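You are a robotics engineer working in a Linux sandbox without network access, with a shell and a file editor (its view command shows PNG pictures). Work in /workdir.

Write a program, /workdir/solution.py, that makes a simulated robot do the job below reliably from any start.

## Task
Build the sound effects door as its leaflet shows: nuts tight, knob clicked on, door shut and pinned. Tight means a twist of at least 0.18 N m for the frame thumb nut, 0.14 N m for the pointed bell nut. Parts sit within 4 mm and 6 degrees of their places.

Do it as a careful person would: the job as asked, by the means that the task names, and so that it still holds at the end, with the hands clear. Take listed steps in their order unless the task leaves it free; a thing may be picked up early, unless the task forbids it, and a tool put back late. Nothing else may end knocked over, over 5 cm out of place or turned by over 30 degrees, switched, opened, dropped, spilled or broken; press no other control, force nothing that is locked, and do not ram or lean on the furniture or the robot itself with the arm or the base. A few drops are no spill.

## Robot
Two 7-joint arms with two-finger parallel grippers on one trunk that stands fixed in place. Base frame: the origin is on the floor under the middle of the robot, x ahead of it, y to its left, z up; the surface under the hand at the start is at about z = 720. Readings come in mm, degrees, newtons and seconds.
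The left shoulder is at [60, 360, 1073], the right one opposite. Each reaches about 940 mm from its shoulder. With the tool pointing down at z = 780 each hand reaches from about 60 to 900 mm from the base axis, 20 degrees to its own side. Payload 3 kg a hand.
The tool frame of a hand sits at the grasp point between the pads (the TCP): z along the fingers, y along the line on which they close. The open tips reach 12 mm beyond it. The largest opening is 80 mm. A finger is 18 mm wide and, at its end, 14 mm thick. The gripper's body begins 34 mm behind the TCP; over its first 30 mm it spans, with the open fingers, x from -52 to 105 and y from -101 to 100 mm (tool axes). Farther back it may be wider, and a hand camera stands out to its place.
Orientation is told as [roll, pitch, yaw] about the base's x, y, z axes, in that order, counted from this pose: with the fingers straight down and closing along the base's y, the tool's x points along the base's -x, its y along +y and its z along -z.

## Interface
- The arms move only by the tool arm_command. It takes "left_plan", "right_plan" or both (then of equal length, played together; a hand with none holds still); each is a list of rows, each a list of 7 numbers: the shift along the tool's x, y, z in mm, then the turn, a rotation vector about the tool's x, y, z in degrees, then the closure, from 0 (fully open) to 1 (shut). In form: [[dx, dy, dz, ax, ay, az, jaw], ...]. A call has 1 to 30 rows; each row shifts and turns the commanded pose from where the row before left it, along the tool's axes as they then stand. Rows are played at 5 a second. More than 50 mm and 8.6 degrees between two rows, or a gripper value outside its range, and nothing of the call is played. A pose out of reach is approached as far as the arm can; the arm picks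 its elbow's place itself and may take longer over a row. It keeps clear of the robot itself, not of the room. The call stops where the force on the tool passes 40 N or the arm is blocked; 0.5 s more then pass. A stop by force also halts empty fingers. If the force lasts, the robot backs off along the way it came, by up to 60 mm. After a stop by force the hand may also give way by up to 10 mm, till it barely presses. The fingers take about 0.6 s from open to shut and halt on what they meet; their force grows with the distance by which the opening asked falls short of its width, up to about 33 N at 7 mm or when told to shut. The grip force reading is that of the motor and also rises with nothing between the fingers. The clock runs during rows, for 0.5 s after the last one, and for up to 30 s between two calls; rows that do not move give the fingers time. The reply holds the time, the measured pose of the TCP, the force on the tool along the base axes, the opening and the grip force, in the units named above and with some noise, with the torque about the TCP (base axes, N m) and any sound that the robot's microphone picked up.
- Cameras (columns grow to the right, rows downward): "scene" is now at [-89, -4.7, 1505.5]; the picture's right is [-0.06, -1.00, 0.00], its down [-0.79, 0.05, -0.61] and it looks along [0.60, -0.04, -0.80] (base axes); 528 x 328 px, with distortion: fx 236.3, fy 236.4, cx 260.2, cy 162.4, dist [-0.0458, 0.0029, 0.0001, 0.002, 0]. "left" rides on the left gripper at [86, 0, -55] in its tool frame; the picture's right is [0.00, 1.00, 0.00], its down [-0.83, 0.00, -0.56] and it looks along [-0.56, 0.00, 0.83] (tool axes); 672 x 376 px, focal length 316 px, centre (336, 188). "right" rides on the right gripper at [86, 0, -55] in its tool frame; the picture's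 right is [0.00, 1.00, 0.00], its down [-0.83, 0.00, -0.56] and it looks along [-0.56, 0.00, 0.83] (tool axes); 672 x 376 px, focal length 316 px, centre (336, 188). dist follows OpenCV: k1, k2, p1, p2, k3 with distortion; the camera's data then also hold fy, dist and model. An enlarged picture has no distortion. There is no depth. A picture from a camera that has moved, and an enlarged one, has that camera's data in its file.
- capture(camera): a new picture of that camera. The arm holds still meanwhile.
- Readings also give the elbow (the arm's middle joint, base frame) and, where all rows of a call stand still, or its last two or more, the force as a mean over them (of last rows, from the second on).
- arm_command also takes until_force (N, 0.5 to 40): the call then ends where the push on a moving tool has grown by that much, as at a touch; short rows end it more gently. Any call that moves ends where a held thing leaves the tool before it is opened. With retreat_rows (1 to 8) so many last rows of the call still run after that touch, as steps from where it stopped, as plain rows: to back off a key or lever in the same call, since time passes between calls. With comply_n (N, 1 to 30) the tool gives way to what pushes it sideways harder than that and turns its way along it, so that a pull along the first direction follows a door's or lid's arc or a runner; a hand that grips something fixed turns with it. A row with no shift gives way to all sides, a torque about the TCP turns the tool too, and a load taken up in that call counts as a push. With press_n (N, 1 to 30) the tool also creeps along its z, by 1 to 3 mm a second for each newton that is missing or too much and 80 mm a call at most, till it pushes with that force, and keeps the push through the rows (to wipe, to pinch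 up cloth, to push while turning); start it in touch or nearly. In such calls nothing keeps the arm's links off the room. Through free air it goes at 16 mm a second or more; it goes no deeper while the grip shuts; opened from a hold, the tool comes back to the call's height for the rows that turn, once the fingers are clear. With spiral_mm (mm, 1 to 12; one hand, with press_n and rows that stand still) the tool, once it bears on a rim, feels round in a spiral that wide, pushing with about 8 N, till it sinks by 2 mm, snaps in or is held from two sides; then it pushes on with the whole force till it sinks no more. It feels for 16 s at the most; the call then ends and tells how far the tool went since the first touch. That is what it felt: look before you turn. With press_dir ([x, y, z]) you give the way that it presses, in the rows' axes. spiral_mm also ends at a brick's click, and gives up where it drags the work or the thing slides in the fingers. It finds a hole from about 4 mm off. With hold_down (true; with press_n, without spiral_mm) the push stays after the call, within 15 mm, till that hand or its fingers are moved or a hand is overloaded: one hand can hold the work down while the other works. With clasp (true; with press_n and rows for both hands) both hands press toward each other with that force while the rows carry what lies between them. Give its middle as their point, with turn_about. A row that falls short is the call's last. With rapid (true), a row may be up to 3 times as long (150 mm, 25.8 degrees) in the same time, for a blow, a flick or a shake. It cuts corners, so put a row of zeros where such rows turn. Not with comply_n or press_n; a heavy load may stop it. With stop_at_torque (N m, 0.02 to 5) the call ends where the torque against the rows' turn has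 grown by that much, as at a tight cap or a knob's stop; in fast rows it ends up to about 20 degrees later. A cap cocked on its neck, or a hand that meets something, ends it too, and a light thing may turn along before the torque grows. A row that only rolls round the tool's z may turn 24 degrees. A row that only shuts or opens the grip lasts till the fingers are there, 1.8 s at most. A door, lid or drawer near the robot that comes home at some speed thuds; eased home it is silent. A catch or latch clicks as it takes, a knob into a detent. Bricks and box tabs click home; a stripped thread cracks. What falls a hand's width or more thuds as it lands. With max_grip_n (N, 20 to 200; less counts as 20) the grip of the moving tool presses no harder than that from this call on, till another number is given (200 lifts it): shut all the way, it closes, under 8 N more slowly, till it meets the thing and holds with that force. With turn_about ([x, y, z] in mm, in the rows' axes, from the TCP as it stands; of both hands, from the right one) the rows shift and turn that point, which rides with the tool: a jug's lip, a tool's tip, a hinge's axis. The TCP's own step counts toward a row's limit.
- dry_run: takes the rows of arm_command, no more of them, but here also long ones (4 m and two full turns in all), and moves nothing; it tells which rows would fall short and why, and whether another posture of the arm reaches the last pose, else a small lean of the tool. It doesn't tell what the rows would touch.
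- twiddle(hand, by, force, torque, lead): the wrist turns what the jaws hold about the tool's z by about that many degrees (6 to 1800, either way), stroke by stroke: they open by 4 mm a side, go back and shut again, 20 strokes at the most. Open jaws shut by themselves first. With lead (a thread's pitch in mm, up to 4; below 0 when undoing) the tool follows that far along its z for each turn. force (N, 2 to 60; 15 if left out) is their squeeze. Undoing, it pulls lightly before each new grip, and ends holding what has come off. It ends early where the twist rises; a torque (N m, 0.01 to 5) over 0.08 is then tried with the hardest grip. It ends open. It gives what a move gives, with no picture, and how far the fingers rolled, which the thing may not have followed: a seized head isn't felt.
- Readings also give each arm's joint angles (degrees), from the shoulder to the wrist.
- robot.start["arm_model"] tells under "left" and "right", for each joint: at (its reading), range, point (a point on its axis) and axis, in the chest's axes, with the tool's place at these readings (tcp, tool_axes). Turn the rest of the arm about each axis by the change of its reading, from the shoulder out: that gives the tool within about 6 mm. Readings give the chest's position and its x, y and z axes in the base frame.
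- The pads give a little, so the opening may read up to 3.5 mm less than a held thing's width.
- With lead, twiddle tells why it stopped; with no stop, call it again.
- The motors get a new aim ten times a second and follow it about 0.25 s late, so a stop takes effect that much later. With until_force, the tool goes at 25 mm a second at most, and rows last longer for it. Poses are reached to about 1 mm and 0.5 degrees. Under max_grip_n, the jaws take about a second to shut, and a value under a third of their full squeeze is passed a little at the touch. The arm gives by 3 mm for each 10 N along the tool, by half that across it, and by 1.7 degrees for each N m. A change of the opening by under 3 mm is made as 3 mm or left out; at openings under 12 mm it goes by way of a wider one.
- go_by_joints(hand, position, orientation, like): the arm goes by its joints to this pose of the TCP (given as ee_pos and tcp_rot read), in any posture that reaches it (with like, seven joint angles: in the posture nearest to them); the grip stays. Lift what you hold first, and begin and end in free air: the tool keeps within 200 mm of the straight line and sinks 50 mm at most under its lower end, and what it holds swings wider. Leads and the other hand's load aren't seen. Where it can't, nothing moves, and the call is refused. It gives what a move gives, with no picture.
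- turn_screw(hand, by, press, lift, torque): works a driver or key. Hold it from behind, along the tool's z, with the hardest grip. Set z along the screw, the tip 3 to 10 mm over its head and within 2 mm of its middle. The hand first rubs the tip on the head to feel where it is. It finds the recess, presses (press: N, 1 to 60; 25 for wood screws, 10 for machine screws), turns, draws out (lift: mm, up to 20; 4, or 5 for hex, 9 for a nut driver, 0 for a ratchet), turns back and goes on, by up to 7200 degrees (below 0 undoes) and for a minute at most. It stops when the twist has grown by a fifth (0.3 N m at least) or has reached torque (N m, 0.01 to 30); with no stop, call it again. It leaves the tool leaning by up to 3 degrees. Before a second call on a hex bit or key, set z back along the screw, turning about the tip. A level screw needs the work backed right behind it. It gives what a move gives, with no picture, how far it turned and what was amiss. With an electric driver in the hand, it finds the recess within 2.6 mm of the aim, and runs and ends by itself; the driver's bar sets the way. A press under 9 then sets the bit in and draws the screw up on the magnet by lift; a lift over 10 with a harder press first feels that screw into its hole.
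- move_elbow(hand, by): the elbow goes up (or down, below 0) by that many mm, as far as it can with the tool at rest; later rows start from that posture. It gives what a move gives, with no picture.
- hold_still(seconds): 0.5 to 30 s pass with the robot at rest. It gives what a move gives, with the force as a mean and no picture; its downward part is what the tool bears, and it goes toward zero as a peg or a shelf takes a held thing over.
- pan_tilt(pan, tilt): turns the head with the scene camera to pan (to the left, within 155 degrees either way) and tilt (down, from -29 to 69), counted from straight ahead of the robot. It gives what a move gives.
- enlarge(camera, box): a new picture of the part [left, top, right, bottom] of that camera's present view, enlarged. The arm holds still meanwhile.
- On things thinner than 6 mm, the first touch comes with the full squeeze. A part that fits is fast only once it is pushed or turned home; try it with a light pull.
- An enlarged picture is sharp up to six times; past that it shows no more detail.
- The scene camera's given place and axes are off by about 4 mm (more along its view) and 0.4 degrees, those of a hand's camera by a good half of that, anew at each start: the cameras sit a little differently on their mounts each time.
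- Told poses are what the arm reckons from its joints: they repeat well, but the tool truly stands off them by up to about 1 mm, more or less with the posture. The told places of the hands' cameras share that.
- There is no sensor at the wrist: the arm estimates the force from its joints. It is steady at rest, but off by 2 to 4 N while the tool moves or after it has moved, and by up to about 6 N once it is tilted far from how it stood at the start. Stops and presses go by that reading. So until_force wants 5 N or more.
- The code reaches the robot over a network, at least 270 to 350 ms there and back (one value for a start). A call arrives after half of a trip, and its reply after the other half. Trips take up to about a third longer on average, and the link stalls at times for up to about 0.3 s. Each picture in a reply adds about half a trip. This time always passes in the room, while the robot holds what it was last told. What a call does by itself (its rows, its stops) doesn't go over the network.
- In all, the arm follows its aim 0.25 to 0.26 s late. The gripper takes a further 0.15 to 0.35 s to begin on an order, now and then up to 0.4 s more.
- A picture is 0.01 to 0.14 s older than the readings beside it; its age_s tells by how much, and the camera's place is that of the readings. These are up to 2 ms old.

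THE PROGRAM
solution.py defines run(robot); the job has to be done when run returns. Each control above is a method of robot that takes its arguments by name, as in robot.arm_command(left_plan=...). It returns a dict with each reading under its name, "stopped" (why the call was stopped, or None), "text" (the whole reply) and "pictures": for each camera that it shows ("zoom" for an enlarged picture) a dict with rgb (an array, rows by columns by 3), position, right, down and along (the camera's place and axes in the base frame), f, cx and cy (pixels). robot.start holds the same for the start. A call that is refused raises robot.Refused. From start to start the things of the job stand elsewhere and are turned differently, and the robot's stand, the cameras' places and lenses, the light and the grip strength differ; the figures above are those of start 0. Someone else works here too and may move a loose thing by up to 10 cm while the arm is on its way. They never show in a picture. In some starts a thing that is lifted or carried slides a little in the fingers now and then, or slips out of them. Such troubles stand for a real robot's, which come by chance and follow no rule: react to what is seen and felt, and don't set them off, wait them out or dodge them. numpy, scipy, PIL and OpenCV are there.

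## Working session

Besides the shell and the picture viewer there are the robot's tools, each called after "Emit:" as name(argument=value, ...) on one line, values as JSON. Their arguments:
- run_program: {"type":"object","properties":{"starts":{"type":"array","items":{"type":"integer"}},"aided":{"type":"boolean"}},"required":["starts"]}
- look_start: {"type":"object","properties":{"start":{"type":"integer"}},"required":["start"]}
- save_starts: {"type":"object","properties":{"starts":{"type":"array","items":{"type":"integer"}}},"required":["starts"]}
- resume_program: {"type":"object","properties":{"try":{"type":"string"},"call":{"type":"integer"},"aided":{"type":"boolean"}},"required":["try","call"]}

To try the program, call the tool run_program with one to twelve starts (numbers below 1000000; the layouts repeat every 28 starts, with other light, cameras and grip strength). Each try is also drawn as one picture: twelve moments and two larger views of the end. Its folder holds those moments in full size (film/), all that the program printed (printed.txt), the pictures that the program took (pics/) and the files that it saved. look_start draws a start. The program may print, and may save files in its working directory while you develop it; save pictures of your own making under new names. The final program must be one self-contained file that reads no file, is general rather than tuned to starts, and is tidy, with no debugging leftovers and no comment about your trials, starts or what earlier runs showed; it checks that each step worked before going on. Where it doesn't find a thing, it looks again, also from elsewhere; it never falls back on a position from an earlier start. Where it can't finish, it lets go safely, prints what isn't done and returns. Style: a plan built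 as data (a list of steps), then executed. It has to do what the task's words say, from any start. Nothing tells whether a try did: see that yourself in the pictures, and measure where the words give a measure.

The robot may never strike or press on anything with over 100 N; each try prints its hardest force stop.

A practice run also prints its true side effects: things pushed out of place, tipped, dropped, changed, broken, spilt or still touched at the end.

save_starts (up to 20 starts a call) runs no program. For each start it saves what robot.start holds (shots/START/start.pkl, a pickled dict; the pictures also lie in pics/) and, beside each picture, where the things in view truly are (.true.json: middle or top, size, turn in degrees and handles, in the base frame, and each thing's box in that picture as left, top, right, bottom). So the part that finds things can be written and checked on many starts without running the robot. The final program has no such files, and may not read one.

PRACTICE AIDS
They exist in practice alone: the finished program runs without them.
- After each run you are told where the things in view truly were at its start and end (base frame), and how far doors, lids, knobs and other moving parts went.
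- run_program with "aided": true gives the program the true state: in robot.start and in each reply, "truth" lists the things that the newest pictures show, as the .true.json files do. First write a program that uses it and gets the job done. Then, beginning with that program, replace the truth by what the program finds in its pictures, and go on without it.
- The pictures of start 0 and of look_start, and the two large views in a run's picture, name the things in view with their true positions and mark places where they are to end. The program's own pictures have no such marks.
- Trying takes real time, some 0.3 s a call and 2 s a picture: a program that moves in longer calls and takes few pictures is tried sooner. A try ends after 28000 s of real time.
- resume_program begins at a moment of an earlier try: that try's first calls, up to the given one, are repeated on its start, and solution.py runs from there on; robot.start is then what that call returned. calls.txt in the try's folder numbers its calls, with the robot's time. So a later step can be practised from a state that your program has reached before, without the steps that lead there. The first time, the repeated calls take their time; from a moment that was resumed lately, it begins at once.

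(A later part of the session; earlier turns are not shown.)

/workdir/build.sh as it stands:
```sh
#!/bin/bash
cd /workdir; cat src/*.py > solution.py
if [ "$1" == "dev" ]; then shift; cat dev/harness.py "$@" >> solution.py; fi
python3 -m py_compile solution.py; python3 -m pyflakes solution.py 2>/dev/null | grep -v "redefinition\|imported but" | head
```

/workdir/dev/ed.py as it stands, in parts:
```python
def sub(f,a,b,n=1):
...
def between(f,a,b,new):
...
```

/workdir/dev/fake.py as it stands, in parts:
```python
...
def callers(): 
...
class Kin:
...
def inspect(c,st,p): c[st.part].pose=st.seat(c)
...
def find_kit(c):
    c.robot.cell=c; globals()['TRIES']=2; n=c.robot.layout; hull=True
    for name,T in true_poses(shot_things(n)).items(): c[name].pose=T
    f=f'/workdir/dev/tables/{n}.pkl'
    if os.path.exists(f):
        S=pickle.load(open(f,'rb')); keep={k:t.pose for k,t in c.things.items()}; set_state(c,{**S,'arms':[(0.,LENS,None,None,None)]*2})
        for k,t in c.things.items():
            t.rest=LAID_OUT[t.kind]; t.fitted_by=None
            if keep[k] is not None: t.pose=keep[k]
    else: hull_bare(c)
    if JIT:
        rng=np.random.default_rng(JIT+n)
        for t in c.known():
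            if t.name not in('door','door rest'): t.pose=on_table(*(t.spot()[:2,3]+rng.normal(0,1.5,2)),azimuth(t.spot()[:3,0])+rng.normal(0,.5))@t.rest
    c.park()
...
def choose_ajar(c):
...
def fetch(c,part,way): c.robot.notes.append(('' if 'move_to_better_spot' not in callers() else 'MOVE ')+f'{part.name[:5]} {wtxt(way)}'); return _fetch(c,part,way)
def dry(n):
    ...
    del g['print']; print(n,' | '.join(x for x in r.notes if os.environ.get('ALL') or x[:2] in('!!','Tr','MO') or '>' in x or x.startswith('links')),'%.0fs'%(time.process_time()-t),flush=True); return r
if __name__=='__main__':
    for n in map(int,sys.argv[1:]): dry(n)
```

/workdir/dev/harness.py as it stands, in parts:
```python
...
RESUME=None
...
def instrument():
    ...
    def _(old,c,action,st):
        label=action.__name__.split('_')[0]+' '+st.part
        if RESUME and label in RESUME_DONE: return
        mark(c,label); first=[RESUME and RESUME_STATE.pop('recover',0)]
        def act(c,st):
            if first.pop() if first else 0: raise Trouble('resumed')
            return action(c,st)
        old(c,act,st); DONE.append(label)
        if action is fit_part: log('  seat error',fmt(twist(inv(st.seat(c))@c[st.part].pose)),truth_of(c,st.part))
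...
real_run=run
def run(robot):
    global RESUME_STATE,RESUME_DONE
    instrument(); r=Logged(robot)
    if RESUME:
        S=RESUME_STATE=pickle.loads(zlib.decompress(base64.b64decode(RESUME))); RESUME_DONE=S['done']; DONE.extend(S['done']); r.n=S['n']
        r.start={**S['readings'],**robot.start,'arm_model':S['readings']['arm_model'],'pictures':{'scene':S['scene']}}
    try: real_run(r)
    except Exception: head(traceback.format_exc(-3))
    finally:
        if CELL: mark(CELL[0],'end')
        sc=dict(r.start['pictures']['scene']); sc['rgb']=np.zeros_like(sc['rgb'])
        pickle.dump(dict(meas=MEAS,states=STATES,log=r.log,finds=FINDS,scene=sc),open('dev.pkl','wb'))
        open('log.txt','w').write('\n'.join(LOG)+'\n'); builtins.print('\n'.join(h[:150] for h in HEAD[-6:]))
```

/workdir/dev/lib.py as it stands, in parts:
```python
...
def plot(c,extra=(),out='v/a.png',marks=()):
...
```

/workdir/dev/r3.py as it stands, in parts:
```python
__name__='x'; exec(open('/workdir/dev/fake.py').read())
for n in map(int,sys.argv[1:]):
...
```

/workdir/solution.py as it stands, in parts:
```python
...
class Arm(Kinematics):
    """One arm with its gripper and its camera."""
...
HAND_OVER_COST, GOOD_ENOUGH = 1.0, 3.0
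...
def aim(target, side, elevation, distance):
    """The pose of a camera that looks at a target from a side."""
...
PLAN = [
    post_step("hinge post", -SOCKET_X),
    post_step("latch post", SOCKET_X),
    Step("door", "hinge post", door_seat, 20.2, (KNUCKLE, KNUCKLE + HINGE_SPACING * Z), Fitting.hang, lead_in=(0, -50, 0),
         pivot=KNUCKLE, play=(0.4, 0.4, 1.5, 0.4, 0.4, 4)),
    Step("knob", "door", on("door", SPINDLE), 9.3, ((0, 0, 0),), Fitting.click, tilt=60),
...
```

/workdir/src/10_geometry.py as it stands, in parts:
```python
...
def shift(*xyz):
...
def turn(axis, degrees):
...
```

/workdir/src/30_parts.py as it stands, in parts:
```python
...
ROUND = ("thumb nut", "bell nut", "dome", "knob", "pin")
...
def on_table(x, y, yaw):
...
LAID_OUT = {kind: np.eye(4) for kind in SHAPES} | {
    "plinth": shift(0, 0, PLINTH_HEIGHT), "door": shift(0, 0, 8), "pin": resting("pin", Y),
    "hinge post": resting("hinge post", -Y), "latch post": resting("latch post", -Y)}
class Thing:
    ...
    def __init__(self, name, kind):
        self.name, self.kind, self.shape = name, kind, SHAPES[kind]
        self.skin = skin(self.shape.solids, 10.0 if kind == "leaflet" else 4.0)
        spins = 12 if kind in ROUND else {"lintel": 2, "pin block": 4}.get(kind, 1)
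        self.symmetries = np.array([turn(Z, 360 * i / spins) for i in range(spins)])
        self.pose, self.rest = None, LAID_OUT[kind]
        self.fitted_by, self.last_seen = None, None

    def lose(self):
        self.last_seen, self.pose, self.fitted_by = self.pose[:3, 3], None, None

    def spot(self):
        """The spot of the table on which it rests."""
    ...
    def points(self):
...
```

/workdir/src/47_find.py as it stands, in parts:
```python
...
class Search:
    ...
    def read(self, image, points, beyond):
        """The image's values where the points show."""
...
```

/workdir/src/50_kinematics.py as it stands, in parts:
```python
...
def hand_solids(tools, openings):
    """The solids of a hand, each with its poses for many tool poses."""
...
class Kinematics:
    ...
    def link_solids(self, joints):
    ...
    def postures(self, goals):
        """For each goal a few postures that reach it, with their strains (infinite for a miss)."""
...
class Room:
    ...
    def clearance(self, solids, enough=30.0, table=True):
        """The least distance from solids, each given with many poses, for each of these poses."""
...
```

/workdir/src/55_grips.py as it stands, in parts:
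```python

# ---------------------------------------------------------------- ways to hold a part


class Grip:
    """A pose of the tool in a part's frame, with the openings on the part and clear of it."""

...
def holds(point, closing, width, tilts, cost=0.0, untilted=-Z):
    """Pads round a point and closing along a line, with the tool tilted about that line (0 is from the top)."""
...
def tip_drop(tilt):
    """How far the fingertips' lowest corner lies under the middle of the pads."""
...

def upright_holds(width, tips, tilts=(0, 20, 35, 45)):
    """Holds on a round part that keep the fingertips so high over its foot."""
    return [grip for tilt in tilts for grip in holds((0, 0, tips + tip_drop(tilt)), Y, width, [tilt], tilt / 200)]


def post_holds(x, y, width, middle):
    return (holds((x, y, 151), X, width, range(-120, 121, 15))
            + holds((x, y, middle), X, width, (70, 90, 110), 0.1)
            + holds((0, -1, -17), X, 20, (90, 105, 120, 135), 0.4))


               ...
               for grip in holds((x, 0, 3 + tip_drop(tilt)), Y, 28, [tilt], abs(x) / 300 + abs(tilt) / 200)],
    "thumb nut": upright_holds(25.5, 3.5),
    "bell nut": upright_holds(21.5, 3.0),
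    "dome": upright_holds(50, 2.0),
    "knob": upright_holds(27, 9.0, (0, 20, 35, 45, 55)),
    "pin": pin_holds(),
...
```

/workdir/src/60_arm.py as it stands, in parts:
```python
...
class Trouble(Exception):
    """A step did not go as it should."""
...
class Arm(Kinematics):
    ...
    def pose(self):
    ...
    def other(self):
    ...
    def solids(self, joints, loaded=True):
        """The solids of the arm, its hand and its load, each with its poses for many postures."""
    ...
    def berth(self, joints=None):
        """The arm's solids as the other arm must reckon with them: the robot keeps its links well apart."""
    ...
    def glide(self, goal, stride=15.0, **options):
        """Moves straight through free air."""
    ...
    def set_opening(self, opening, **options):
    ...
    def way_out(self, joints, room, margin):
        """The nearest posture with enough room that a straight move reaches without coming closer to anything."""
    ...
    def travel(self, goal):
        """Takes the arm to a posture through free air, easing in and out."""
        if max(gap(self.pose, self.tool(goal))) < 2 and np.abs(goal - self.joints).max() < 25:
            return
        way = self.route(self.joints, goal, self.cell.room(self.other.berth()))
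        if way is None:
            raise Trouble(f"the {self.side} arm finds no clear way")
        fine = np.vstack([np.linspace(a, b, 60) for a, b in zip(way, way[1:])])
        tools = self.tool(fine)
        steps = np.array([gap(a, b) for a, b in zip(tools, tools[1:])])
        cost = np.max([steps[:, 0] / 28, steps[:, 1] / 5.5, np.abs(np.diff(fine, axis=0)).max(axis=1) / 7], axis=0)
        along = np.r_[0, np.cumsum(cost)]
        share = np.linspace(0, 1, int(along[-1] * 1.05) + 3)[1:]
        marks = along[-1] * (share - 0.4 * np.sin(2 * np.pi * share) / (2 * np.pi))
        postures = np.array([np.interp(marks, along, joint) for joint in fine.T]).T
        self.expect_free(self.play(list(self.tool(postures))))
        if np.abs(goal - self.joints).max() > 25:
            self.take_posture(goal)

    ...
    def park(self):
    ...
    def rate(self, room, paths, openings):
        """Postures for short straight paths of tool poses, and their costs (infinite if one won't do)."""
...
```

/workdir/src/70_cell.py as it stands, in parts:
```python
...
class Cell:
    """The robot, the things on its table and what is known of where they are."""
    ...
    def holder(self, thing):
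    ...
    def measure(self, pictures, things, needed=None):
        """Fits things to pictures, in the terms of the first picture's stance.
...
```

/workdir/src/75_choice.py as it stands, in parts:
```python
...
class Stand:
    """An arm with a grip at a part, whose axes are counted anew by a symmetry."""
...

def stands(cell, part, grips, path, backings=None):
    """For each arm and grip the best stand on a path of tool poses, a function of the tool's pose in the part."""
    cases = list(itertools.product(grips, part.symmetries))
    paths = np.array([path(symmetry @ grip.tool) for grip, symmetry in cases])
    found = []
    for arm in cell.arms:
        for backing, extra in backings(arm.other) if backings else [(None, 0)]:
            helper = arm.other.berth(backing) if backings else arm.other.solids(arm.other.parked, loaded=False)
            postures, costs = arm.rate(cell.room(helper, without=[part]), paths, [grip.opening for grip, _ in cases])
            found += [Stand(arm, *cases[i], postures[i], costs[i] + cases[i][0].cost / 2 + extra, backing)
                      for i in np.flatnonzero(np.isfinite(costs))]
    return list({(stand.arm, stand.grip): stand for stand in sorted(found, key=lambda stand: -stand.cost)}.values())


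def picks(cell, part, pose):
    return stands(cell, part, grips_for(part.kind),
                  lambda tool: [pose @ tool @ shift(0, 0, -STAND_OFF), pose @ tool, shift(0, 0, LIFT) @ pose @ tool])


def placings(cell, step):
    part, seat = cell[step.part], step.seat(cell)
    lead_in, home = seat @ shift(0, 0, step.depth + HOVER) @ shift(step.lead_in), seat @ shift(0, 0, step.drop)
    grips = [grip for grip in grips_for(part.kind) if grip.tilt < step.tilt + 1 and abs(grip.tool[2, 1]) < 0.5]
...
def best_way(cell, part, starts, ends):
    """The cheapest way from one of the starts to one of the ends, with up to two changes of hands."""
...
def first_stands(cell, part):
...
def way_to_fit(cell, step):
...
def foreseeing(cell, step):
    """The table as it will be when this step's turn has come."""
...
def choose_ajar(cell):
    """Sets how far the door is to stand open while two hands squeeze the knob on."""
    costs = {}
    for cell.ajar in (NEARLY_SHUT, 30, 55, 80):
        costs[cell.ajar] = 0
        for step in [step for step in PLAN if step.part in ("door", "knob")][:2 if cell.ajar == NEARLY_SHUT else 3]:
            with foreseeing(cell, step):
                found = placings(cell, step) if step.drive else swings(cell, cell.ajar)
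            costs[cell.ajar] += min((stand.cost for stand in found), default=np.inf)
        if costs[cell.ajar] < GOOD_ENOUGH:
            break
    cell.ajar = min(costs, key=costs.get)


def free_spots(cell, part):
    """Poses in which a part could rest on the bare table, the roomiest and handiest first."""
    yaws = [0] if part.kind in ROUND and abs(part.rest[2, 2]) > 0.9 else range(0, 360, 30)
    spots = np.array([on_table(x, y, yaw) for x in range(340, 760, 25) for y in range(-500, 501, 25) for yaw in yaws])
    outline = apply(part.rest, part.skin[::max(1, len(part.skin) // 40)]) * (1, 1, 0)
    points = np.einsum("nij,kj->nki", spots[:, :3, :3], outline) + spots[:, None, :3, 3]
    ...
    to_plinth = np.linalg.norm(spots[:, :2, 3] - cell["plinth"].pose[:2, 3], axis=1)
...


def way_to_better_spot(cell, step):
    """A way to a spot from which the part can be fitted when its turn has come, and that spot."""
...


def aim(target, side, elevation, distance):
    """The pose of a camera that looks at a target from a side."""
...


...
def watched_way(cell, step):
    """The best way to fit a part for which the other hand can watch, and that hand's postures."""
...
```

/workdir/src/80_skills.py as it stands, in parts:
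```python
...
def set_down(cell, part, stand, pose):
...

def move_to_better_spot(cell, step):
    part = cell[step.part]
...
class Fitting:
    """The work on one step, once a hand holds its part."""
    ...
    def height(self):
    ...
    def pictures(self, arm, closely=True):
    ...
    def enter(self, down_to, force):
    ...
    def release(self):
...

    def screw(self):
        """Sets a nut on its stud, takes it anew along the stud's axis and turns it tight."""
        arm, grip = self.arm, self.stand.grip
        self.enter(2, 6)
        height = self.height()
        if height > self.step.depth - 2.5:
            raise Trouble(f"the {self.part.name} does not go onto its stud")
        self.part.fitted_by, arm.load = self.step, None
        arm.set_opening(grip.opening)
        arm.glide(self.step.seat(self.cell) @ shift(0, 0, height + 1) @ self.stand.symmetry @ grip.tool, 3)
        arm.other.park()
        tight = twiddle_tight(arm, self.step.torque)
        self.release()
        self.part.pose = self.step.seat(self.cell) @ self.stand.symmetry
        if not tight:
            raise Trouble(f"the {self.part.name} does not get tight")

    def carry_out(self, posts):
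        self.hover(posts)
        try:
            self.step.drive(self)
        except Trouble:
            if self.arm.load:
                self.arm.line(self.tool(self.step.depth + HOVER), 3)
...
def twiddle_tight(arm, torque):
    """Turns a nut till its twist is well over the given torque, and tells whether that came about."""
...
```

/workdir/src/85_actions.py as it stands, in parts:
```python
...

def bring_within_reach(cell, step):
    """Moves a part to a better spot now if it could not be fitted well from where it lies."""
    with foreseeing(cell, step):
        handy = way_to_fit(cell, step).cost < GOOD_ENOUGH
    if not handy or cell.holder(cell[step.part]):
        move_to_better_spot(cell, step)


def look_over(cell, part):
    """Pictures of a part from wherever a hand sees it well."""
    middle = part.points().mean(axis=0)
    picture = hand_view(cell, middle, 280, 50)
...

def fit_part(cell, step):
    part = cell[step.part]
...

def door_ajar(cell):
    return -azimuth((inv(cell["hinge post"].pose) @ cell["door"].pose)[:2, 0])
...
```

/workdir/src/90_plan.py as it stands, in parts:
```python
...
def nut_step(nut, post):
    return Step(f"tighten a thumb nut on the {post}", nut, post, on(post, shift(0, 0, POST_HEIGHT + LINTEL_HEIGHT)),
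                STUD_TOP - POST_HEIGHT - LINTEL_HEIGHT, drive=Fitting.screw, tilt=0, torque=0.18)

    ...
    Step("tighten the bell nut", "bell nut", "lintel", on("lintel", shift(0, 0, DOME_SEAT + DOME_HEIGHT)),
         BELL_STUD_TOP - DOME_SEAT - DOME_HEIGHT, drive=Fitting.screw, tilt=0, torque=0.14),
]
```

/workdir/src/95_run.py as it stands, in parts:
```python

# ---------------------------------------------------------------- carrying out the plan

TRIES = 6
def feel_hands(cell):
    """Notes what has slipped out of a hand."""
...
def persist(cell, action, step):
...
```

```bash
cd /workdir; cat > dev/why.py <<'E'
# python3 dev/why.py layout part
exec(open('/workdir/dev/fake.py').read().split("if __name__")[0])
def setup(n):
    r=Kin(n); r.layout=n; c=Cell(r); find_kit(c); return c
def why(n,name):
    c=setup(n); st=[s for s in PLAN if s.part==name][0]; part=c[name]
    starts=first_stands(c,part)
    with foreseeing(c,st): ends=placings(c,st); s2=first_stands(c,part)
    f=lambda L:[f'{s.arm.side[0]}{s.grip.tilt:.0f}:{s.cost:.1f}' for s in sorted(L,key=lambda s:s.cost)[:6]]
    print(n,name,part.pose[:3,3].round(),'starts',f(starts),'later',f(s2),'ends',f(ends),'spots',len(free_spots(c,part)))
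    return c
if __name__=='__main__':
    for a in sys.argv[1:]:
        n,name=a.split(':'); why(int(n),name.replace('_',' '))
E
python3 dev/why.py 8:second_nut 12:first_nut 12:dome 23:pin 1:knob
```

```text
8 second nut [ 544. -488.  720.] starts [] later [] ends ['r0:0.3', 'r0:0.3'] spots 52
12 first nut [747. 273. 720.] starts ['l0:0.1', 'l0:0.1', 'l20:0.1', 'l20:0.2', 'l35:0.3', 'l45:0.3'] later ['l0:0.1', 'l0:0.1', 'l20:0.1', 'l20:0.2', 'l35:0.2', 'l45:0.3'] ends [] spots 23
12 dome [841. -65. 720.] starts [] later [] ends ['r20:0.1', 'l0:0.2', 'l0:0.2', 'l20:0.2', 'l20:0.2', 'r35:0.2'] spots 7
23 pin [685. -97. 727.] starts [] later ['r115:0.5'] ends ['r40:0.3', 'r50:0.4', 'r65:0.4', 'r90:0.5', 'l40:0.6', 'r10:0.6'] spots 272
1 knob [941. 389. 720.] starts ['l45:3.0', 'l55:3.3'] later [] ends [] spots 52
```

```bash
cd /workdir; cat > /tmp/q.py <<'E'
exec(open('/workdir/dev/why.py').read().split("if __name__=='__main__':\n    for a")[0])
ims=[]
for n,name in ((8,'second nut'),(12,'dome')):
    c=setup(n); part=c[name]
    plot(c,marks=[(part.points(),Rd)]); ims.append(cv2.imread('v/a.png')[100:440,100:650])
    for k in range(0,8):
        with foreseeing(c,PLAN[k]):
            part.symmetries=np.array([turn(Z,a) for a in range(0,360,10)])
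            s=picks(c,part,part.pose); print(n,PLAN[k].title,[f'{x.arm.side[0]}{x.grip.tilt:.0f}:{x.cost:.1f}' for x in sorted(s,key=lambda s:s.cost)[:4]])
cv2.imwrite('v/a.png',cv2.resize(np.hstack(ims),None,fx=1.4,fy=1.4))
E
python3 /tmp/q.py
```

```text
8 stand the hinge post in its socket []
8 stand the latch post in its socket []
8 hang the door []
8 click the knob on ['r20:0.5']
8 shut the door ['r20:0.5']
8 pin the door ['r20:0.5']
8 lay the lintel on the posts ['r20:0.5']
8 tighten a thumb nut on the hinge post []
12 stand the hinge post in its socket []
12 stand the latch post in its socket []
12 hang the door []
12 click the knob on []
12 shut the door []
12 pin the door []
12 lay the lintel on the posts []
12 tighten a thumb nut on the hinge post []
```

View /workdir/v/a.png

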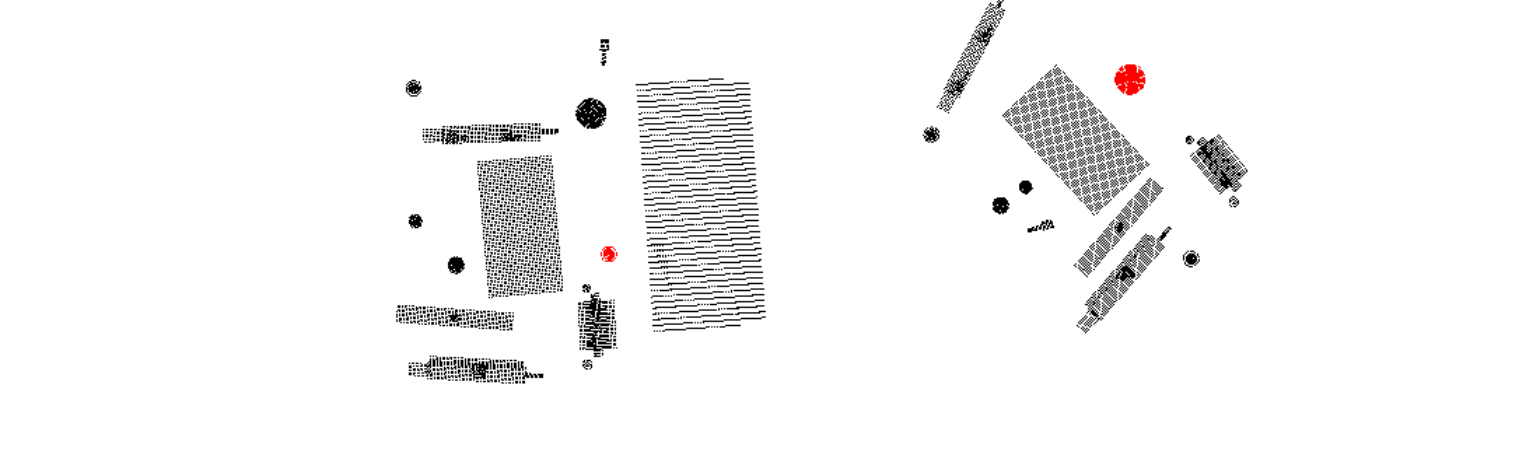

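```bash
cd /workdir; python3 -c "
import cv2,glob,numpy as np
I=[cv2.resize(cv2.imread(glob.glob(f'shots/{n}/pics/*scene.png')[0])[40:260,100:430],None,fx=2.3,fy=2.3,interpolation=cv2.INTER_CUBIC) for n in (8,12)]
cv2.imwrite('v/b.png',np.hstack(I))"
```

```text
(no output)
```

```bash
cd /workdir; cat > /tmp/q.py <<'E'
exec(open('/workdir/dev/why.py').read().split("if __name__=='__main__':\n    for a")[0])
c=setup(12); part=c['dome']
G=upright_holds(50,2.0,(10,15,20,25,30,35,40,45,50))
for k in (0,1,2,3):
  with foreseeing(c,PLAN[k]):
    room=c.room(without=[part])
    for arm in c.arms:
        cases=[(g,a) for g in G for a in range(0,360,10)]
        T=np.array([part.pose@turn(Z,a)@g.tool for g,a in cases])
        J,S=arm.postures(T); j=J[range(len(T)),S.argmin(1)]; s=S.min(1); ok=np.flatnonzero(s<4)
        h=room.clearance(hand_solids(T[ok],59),25); l=room.clearance(arm.link_solids(j[ok]),60)
        best=np.argsort(-np.minimum(h*8,l))[:4]
        print(k,arm.side,len(ok),[(round(cases[ok[i]][0].tilt),cases[ok[i]][1],s[ok[i]].round(1).item(),h[i].round(1).item(),l[i].round().item()) for i in best])
E
python3 /tmp/q.py
```

```text
0 left 0 []
0 right 166 [(15, 40, 2.5, 2.0, 32.0), (15, 50, 1.3, 2.0, 25.0), (15, 60, 1.0, 2.0, 20.0), (15, 60, 0.9, 2.0, 20.0)]
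1 left 0 []
1 right 166 [(15, 40, 2.5, 2.0, 32.0), (15, 50, 1.3, 2.0, 25.0), (15, 60, 1.0, 2.0, 20.0), (15, 60, 0.9, 2.0, 20.0)]
2 left 0 []
2 right 166 [(30, 120, 1.4, 2.0, -10.0), (30, 120, 1.0, 2.0, -11.0), (40, 120, 0.5, 1.5, -13.0), (45, 120, 0.5, 1.4, -13.0)]
3 left 0 []
3 right 166 [(50, 120, 0.5, 1.5, 50.0), (40, 120, 0.5, 1.5, 16.0), (45, 120, 0.5, 1.4, 33.0), (35, 120, 0.7, 1.7, 1.0)]
```

```bash
cd /workdir; cp -r src src_bak_b; cat dev/ed.py; cat > /tmp/e.py <<'E'
exec(open('/workdir/dev/ed.py').read())
between('55','def upright_holds','def post_holds','''def upright_holds(width, tips, tilts=(0, 14, 25, 35, 45, 53)):
    """Holds on a round part that keep the fingertips so high over its foot; the last ones reach a little farther."""
    cases = [(0, tilt, tilt / 200) for tilt in tilts] + [(6.5, 45, 1.2)]
    return [grip for back, tilt, cost in cases for grip in holds((back, 0, tips + tip_drop(tilt)), Y, width, [tilt], cost)]


def nut_holds(width, tips):
    """A nut can still be turned by a tool that leans a little, if no upright one reaches it."""
    return upright_holds(width, tips) + holds((0, 0, tips + tip_drop(NUT_LEAN)), Y, width, [NUT_LEAN], 2.5)


''')
sub('55','''upright_holds(25.5, 3.5)''','''nut_holds(25.5, 3.5)''')
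sub('55','''upright_holds(21.5, 3.0)''','''nut_holds(21.5, 3.0)''')
sub('55','''upright_holds(27, 9.0, (0, 20, 35, 45, 55))''','''upright_holds(27, 9.0)''')
sub('55','''ways to hold a part

''','''ways to hold a part

NUT_LEAN = 6

''')
sub('90','drive=Fitting.screw, tilt=0, torque=0.18','drive=Fitting.screw, tilt=NUT_LEAN, torque=0.18')
sub('90','drive=Fitting.screw, tilt=0, torque=0.14','drive=Fitting.screw, tilt=NUT_LEAN, torque=0.14')
between('75','def stands(','def picks(','''def stands(cell, part, grips, path, backings=None):
    """For each arm and grip the best stand on a path of tool poses, a function of the tool's pose in the part."""
    helpers = {arm: backings(arm.other) if backings else [(None, 0)] for arm in cell.arms}
    found = []
    for offset in (0, 10, 20) if part.kind in ROUND else (0,):
        cases = list(itertools.product(grips, part.symmetries @ turn(Z, offset)))
        paths = np.array([path(symmetry @ grip.tool) for grip, symmetry in cases])
        for arm, backing, extra in [(arm, *helper) for arm in cell.arms for helper in helpers[arm]]:
            helper = arm.other.berth(backing) if backings else arm.other.solids(arm.other.parked, loaded=False)
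            postures, costs = arm.rate(cell.room(helper, without=[part]), paths, [grip.opening for grip, _ in cases])
            found += [Stand(arm, *cases[i], postures[i], costs[i] + cases[i][0].cost / 2 + extra, backing)
                      for i in np.flatnonzero(np.isfinite(costs))]
        if cheapest(found) < 1:
            break
    return list({(stand.arm, stand.grip): stand for stand in sorted(found, key=lambda stand: -stand.cost)}.values())


def cheapest(found):
    return min((stand.cost for stand in found), default=np.inf)


''')
sub('75','(NEARLY_SHUT, 30, 55, 80):','(NEARLY_SHUT, 30, 55, 80, 105):')
sub('75','costs[cell.ajar] += min((stand.cost for stand in found), default=np.inf)','costs[cell.ajar] += cheapest(found)')
sub('75','''the roomiest and handiest first."""
''','''the roomiest and handiest first."""
    if part.kind == "door":
        return [cell["door rest"].pose @ LAID_OUT["door"]]
''')
between('75','def way_to_better_spot','def aim(','''def way_to_better_spot(cell, step, cost_as_it_lies=np.inf):
    """A way to a spot from which the part can be fitted better when its turn has come, and that spot."""
    part = cell[step.part]
    starts = first_stands(cell, part)
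    with foreseeing(cell, step):
        ends = placings(cell, step)
    best, least = (None, None), 2 * cost_as_it_lies
    for pose in free_spots(cell, part)[:24]:
        if least <= cheapest(starts) + 2 * cheapest(ends) + 1.5:
            break
        with foreseeing(cell, step):
            later = best_way(cell, part, picks(cell, part, pose), ends).cost
        if 2 * later < least:
            way = best_way(cell, part, starts, picks(cell, part, pose))
            if way.cost + 2 * later < least:
                best, least = (way, pose), way.cost + 2 * later
    return best


''')
sub('30','self.fitted_by, self.last_seen = None, None','self.fitted_by, self.last_seen, self.handy, self.tight = None, None, False, False')
sub('30','self.last_seen, self.pose, self.fitted_by = self.pose[:3, 3], None, None','self.last_seen, self.pose, self.fitted_by, self.handy = self.pose[:3, 3], None, None, False')
between('80','def move_to_better_spot','# ------------','''def move_to_better_spot(cell, step, cost_as_it_lies=np.inf):
    """Tells whether a better spot for the step's part was found."""
    part = cell[step.part]
    way, pose = way_to_better_spot(cell, step, cost_as_it_lies)
    if way:
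        set_down(cell, part, fetch(cell, part, way), pose)
    return bool(way)


def put_away(cell, part):
    """Sets a held part down on the first free spot that its hand can reach."""
    for pose in free_spots(cell, part)[:40]:
        way = best_way(cell, part, first_stands(cell, part), picks(cell, part, pose))
        if way.stands:
            return set_down(cell, part, fetch(cell, part, way), pose)
    raise Trouble(f"no free spot is found for the {part.name}")


''')
between('80','    def screw(','    def carry_out(','''    def screw(self):
        """Sets a nut on its stud and turns it tight."""
        self.enter(2, 6)
        if self.height() > self.step.depth - 2.5:
            raise Trouble(f"the {self.part.name} does not go onto its stud")
        self.part.fitted_by, self.arm.load = self.step, None
        self.tighten()

    def tighten(self):
        """Takes a nut that stands on its stud anew along the stud's axis and turns it tight."""
        arm, grip = self.arm, self.stand.grip
        arm.set_opening(grip.opening)
        arm.glide(self.step.seat(self.cell) @ shift(0, 0, self.height() + 1) @ self.stand.symmetry @ grip.tool, 4)
        arm.other.park()
        before = arm.pose[2, 3]
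        self.part.tight = twiddle_tight(arm, self.step.torque)
        self.part.pose = shift(0, 0, arm.pose[2, 3] - before) @ self.part.pose
        self.release()
        if not self.part.tight:
            raise Trouble(f"the {self.part.name} does not get tight")
        self.part.pose = self.step.seat(self.cell) @ self.stand.symmetry

''')
between('85','def bring_within_reach','def look_over','''def bring_within_reach(cell, step):
    """Moves a part to a better spot now, if it can, where it could not be fitted well from where it lies."""
    part = cell[step.part]
    with foreseeing(cell, step):
        cost = np.inf if cell.holder(part) else way_to_fit(cell, step).cost
    part.handy = cost < GOOD_ENOUGH or move_to_better_spot(cell, step, cost)
    if cell.holder(part):
        put_away(cell, part)


''')
between('85','def fit_part','def door_ajar','''def tighten_again(cell, step):
    stand = min(placings(cell, step), key=lambda stand: stand.cost, default=None)
    if not stand:
        raise Trouble(f"no hand reaches the {step.part}")
    fitting = Fitting(cell, step, stand)
    stand.arm.travel(stand.postures[0])
    fitting.measure(fitting.pictures(stand.arm))
    fitting.tighten()


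def fit_part(cell, step):
    part = cell[step.part]
    if part.fitted_by:
        if step.torque and not part.tight:
            tighten_again(cell, step)
        return inspect(cell, step, look_over(cell, part))
    way, posts = watched_way(cell, step)
    if not way and move_to_better_spot(cell, step):
        way, posts = watched_way(cell, step)
    if not way:
        raise Trouble(f"no way is found to fit the {part.name}")
    fitting = Fitting(cell, step, way.stands[-1])
    fetch(cell, part, way)
    fitting.carry_out(posts)
    inspect(cell, step, fitting.pictures(fitting.arm) + fitting.pictures(fitting.arm.other, not step.torque))
    fitting.arm.other.park()


''')
between('95','def run(robot)','@@END','') if 0 else 0
s=open('/workdir/src/95_run.py').read()
s=s[:s.index('def run(robot)')]+'''def stand_down(cell):
    """Sets down what is still held and takes the hands away."""
    for _ in range(TRIES):
        try:
            feel_hands(cell)
            for arm in cell.arms:
                if arm.load:
                    put_away(cell, arm.load)
            return cell.park()
        except Trouble as trouble:
            print(f"Trouble with clearing the hands: {trouble}.")


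def run(robot):
    cell = Cell(robot)
    try:
        find_kit(cell)
        choose_ajar(cell)
        for step in PLAN:
            for coming in PLAN[len(cell.done):]:
                if coming.drive and not cell[coming.part].handy:
                    persist(cell, bring_within_reach, coming)
            persist(cell, step.action, step)
            cell.done.append(step)
    except Trouble as trouble:
        print(f"Stopping: {trouble}.")
    stand_down(cell)
    left = [step.title for step in PLAN[len(cell.done):]]
    print(f"Not done: {'; '.join(left)}." if left else "The door is built, shut and pinned.")
'''
open('/workdir/src/95_run.py','w').write(s)
sub('dev/fake.py',"    f=f'/workdir/dev/tables","    if c['pin'].pose is None: c['pin'].pose=on_table(680,300,0)@LAID_OUT['pin']\n    f=f'/workdir/dev/tables")
sub('dev/harness.py',"if RESUME and label in RESUME_DONE: return","if RESUME and label in RESUME_DONE and action is not bring_within_reach: return\n        if RESUME and action is bring_within_reach and 'fit '+st.part in RESUME_DONE: return")
E
python3 /tmp/e.py; (ALL=1 python3 dev/fake.py 1 12 > /tmp/a 2>&1 &); ALL=1 python3 dev/fake.py 8 23 24 | cut -c1-900; sleep 30; cut -c1-900 /tmp/a
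```

```text
def sub(f,a,b,n=1):
    import glob
    f=glob.glob(f'/workdir/src/{f}*')[0] if f[0].isdigit() else '/workdir/'+f
    s=open(f).read(); assert a in s,(f,a); assert n==0 or s.count(a)==1,(f,a,s.count(a)); open(f,'w').write(s.replace(a,b))
def between(f,a,b,new):
    import glob
    f=glob.glob(f'/workdir/src/{f}*')[0] if f[0].isdigit() else '/workdir/'+f
    s=open(f).read(); i=s.index(a); j=s.index(b,i) if b else len(s); open(f,'w').write(s[:i]+new+s[j:])
8 MOVE pin r115 1.2 | MOVE secon r25 0.8 | wr0 inf | wr0 inf | wr2 1.7 | hinge r120@-19>l70@76>r45@153 4.5 | wl2 1.5 | latch l90@151 0.8 | !! 'stand the latch post in its socket': the left arm was stopped: out of reach 16. | wl2 1.8 | latch l90@151 0.6 | wr2 1.7 | door r0@150 0.6 | wl1 1.7 | knob l14 1.5 | wr0 inf | wl2 1.8 | pin l90 0.8 | wr2 2.4 | linte r0 0.4 | wr1 2.3 | first r0 1.7 | wr1 1.5 | secon r0 0.4 | wr2 2.6 | dome r25 0.5 | wr1 2.1 | bell  r0 0.6 50s
23 MOVE bell  l0 0.3 | wr2 2.4 | hinge l105@-18>r45@153 1.8 | wr2 1.6 | latch l90@45>r45@153 1.3 | wr2 1.2 | door r15@149 0.2 | MOVE pin r115 0.7 | wl2 2.1 | knob l53 1.7 | wr1 1.6 | pin r90 0.8 | wl2 1.6 | linte l0 0.4 | !! 'lay the lintel on the posts': the right arm finds no clear way. | wl2 1.4 | linte l0 0.2 | !! 'lay the lintel on the posts': the right arm finds no clear way. | !! Stopping: the step 'lay the lintel on the posts' is given up. | linte l0 0.2 | !! Not done: lay the lintel on the posts; tighten a thumb nut on the hinge post; tighten a thumb nut on the latch post; put the dome on; tighten the bell nut. 56s
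24 MOVE knob l25 0.6 | MOVE secon l25 0.8 | wl2 1.9 | hinge l90@151 0.8 | wl2 1.3 | latch l90@151 1.5 | wl2 2.6 | wr2 1.7 | door r15@149 0.2 | wl1 1.5 | knob l14 1.4 | !! 'pin the door': no way is found to fit the pin. | !! 'pin the door': no way is found to fit the pin. | !! Stopping: the step 'pin the door' is given up. | !! Not done: pin the door; lay the lintel on the posts; tighten a thumb nut on the hinge post; tighten a thumb nut on the latch post; put the dome on; tighten the bell nut. 50s
1 MO ajar 105 | MOVE knob l45 2.7 | MOVE pin l90 1.6 | MOVE secon l0 0.2 | MOVE dome l25 0.7 | wl2 1.6 | hinge l90@-17>r70@76>l45@153 2.6 | wl2 3.1 | wl2 2.6 | wl2 2.8 | latch r90@45>l45@153 1.9 | wl1 1.4 | door l15@149 0.1 | wr2 2.6 | wr2 3.2 | knob r53 3.4 | wl2 2.4 | pin r90>l10@45 1.9 | wl2 2.6 | wl2 2.4 | linte l0 0.7 | wl1 1.7 | first l0 1.0 | wl1 2.1 | secon l0 0.4 | wl2 2.1 | dome l14 0.6 | wl1 1.7 | bell  l0 0.9 115s
```

```bash
cd /workdir; tail -1 /tmp/a | cut -c1-900; sed -i 's/on_table(680,300,0)/on_table(800,330,0)/' dev/fake.py; cat > /tmp/q.py <<'E'
exec(open('/workdir/dev/fake.py').read().split("if __name__")[0])
_route=Arm.route
def route(a,source,goal,room,tightness=(0.85, 0.7, 0.55, 0.45)):
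    r=_route(a,source,goal,room,tightness)
    if r is None and len(tightness)>1:
        C=callers(); import builtins
        o=[a.way_out(j,room,36) for j in (source,goal)]
        builtins.print('FAIL',a.side,[k for k in C][2:6],[x[1].round() for x in o],source.round(),goal.round(),'to parked',[_route(a,j,a.parked,room) is not None for j in (source,goal)])
        plot(a.cell,[(a,source,B),(a,goal,G),(a.other,a.other.joints,Rd)])
    return r
Arm.route=route
dry(23)
E
python3 /tmp/q.py | cut -c1-400
```

```text
1 MO ajar 105 | MOVE knob l45 2.7 | MOVE pin l90 1.6 | MOVE secon l0 0.2 | MOVE dome l25 0.7 | wl2 1.6 | hinge l90@-17>r70@76>l45@153 2.6 | wl2 3.1 | wl2 2.6 | wl2 2.8 | latch r90@45>l45@153 1.9 | wl1 1.4 | door l15@149 0.1 | wr2 2.6 | wr2 3.2 | knob r53 3.4 | wl2 2.4 | pin r90>l10@45 1.9 | wl2 2.6 | wl2 2.4 | linte l0 0.7 | wl1 1.7 | first l0 1.0 | wl1 2.1 | secon l0 0.4 | wl2 2.1 | dome l14 0.6 | wl1 1.7 | bell  l0 0.9 115s
23 MOVE bell  l0 0.3 | hinge l105@-18>r45@153 1.8 | latch l90@45>r45@153 1.3 | MOVE pin r115 0.7 41s
```

```bash
cd /workdir; sed -i 's/^dry(23)/dry(8);dry(23)/' /tmp/q.py; python3 /tmp/q.py | cut -c1-400;  tail -1 /tmp/a | cut -c1-1200
```

```text
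8 MOVE pin r115 1.2 | MOVE secon r25 0.8 | hinge r120@-19>l70@76>r45@153 4.5 | !! 'stand the latch post in its socket': the left arm was stopped: out of reach 16. 33s
FAIL right ['travel', 'hover', 'carry_out', 'fit_part'] [np.float64(36.0), np.float64(36.0)] [   7.   37.    4.  -74.   41.   98. -112.] [  67.   42.   -2. -112. -114.   79.  -25.] to parked [True, True]
23 MOVE bell  l0 0.3 | hinge l105@-18>r45@153 1.8 | latch l90@45>r45@153 1.3 | MOVE pin r115 0.7 | !! 'lay the lintel on the posts': the right arm finds no clear way. 47s
12 wl2 2.1 | hinge l105@-18>r105@150>l70@76 2.8 | wr2 2.1 | latch l90@-17>r45@153 1.4 | wr2 1.5 | door r15@149 0.2 | wl1 1.5 | knob l14 1.5 | wr2 2.3 | pin r90 0.7 | wr2 2.5 | wl2 1.6 | linte l0 0.5 | wl1 1.8 | first l6 3.1 | wr1 1.3 | secon r0 0.4 | wr2 2.5 | dome r45 2.6 | wl1 1.9 | bell  l0 0.9 108s
```

```bash
cd /workdir; cat > /tmp/e.py <<'E'
exec(open('/workdir/dev/ed.py').read())
sub('60','''        way = self.route(self.joints, goal, self.cell.room(self.other.berth()))
        if way is None:
            raise Trouble(f"the {self.side} arm finds no clear way")
''','''        room = self.cell.room(self.other.berth())
        way = self.route(self.joints, goal, room)
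        if way is None:
            legs = [self.route(self.joints, self.parked, room), self.route(self.parked, goal, room)]
            if any(leg is None for leg in legs):
                raise Trouble(f"the {self.side} arm finds no clear way")
            way = np.vstack(legs)
''')
E
python3 /tmp/e.py; ./build.sh dev
```

```text
(no output)
```

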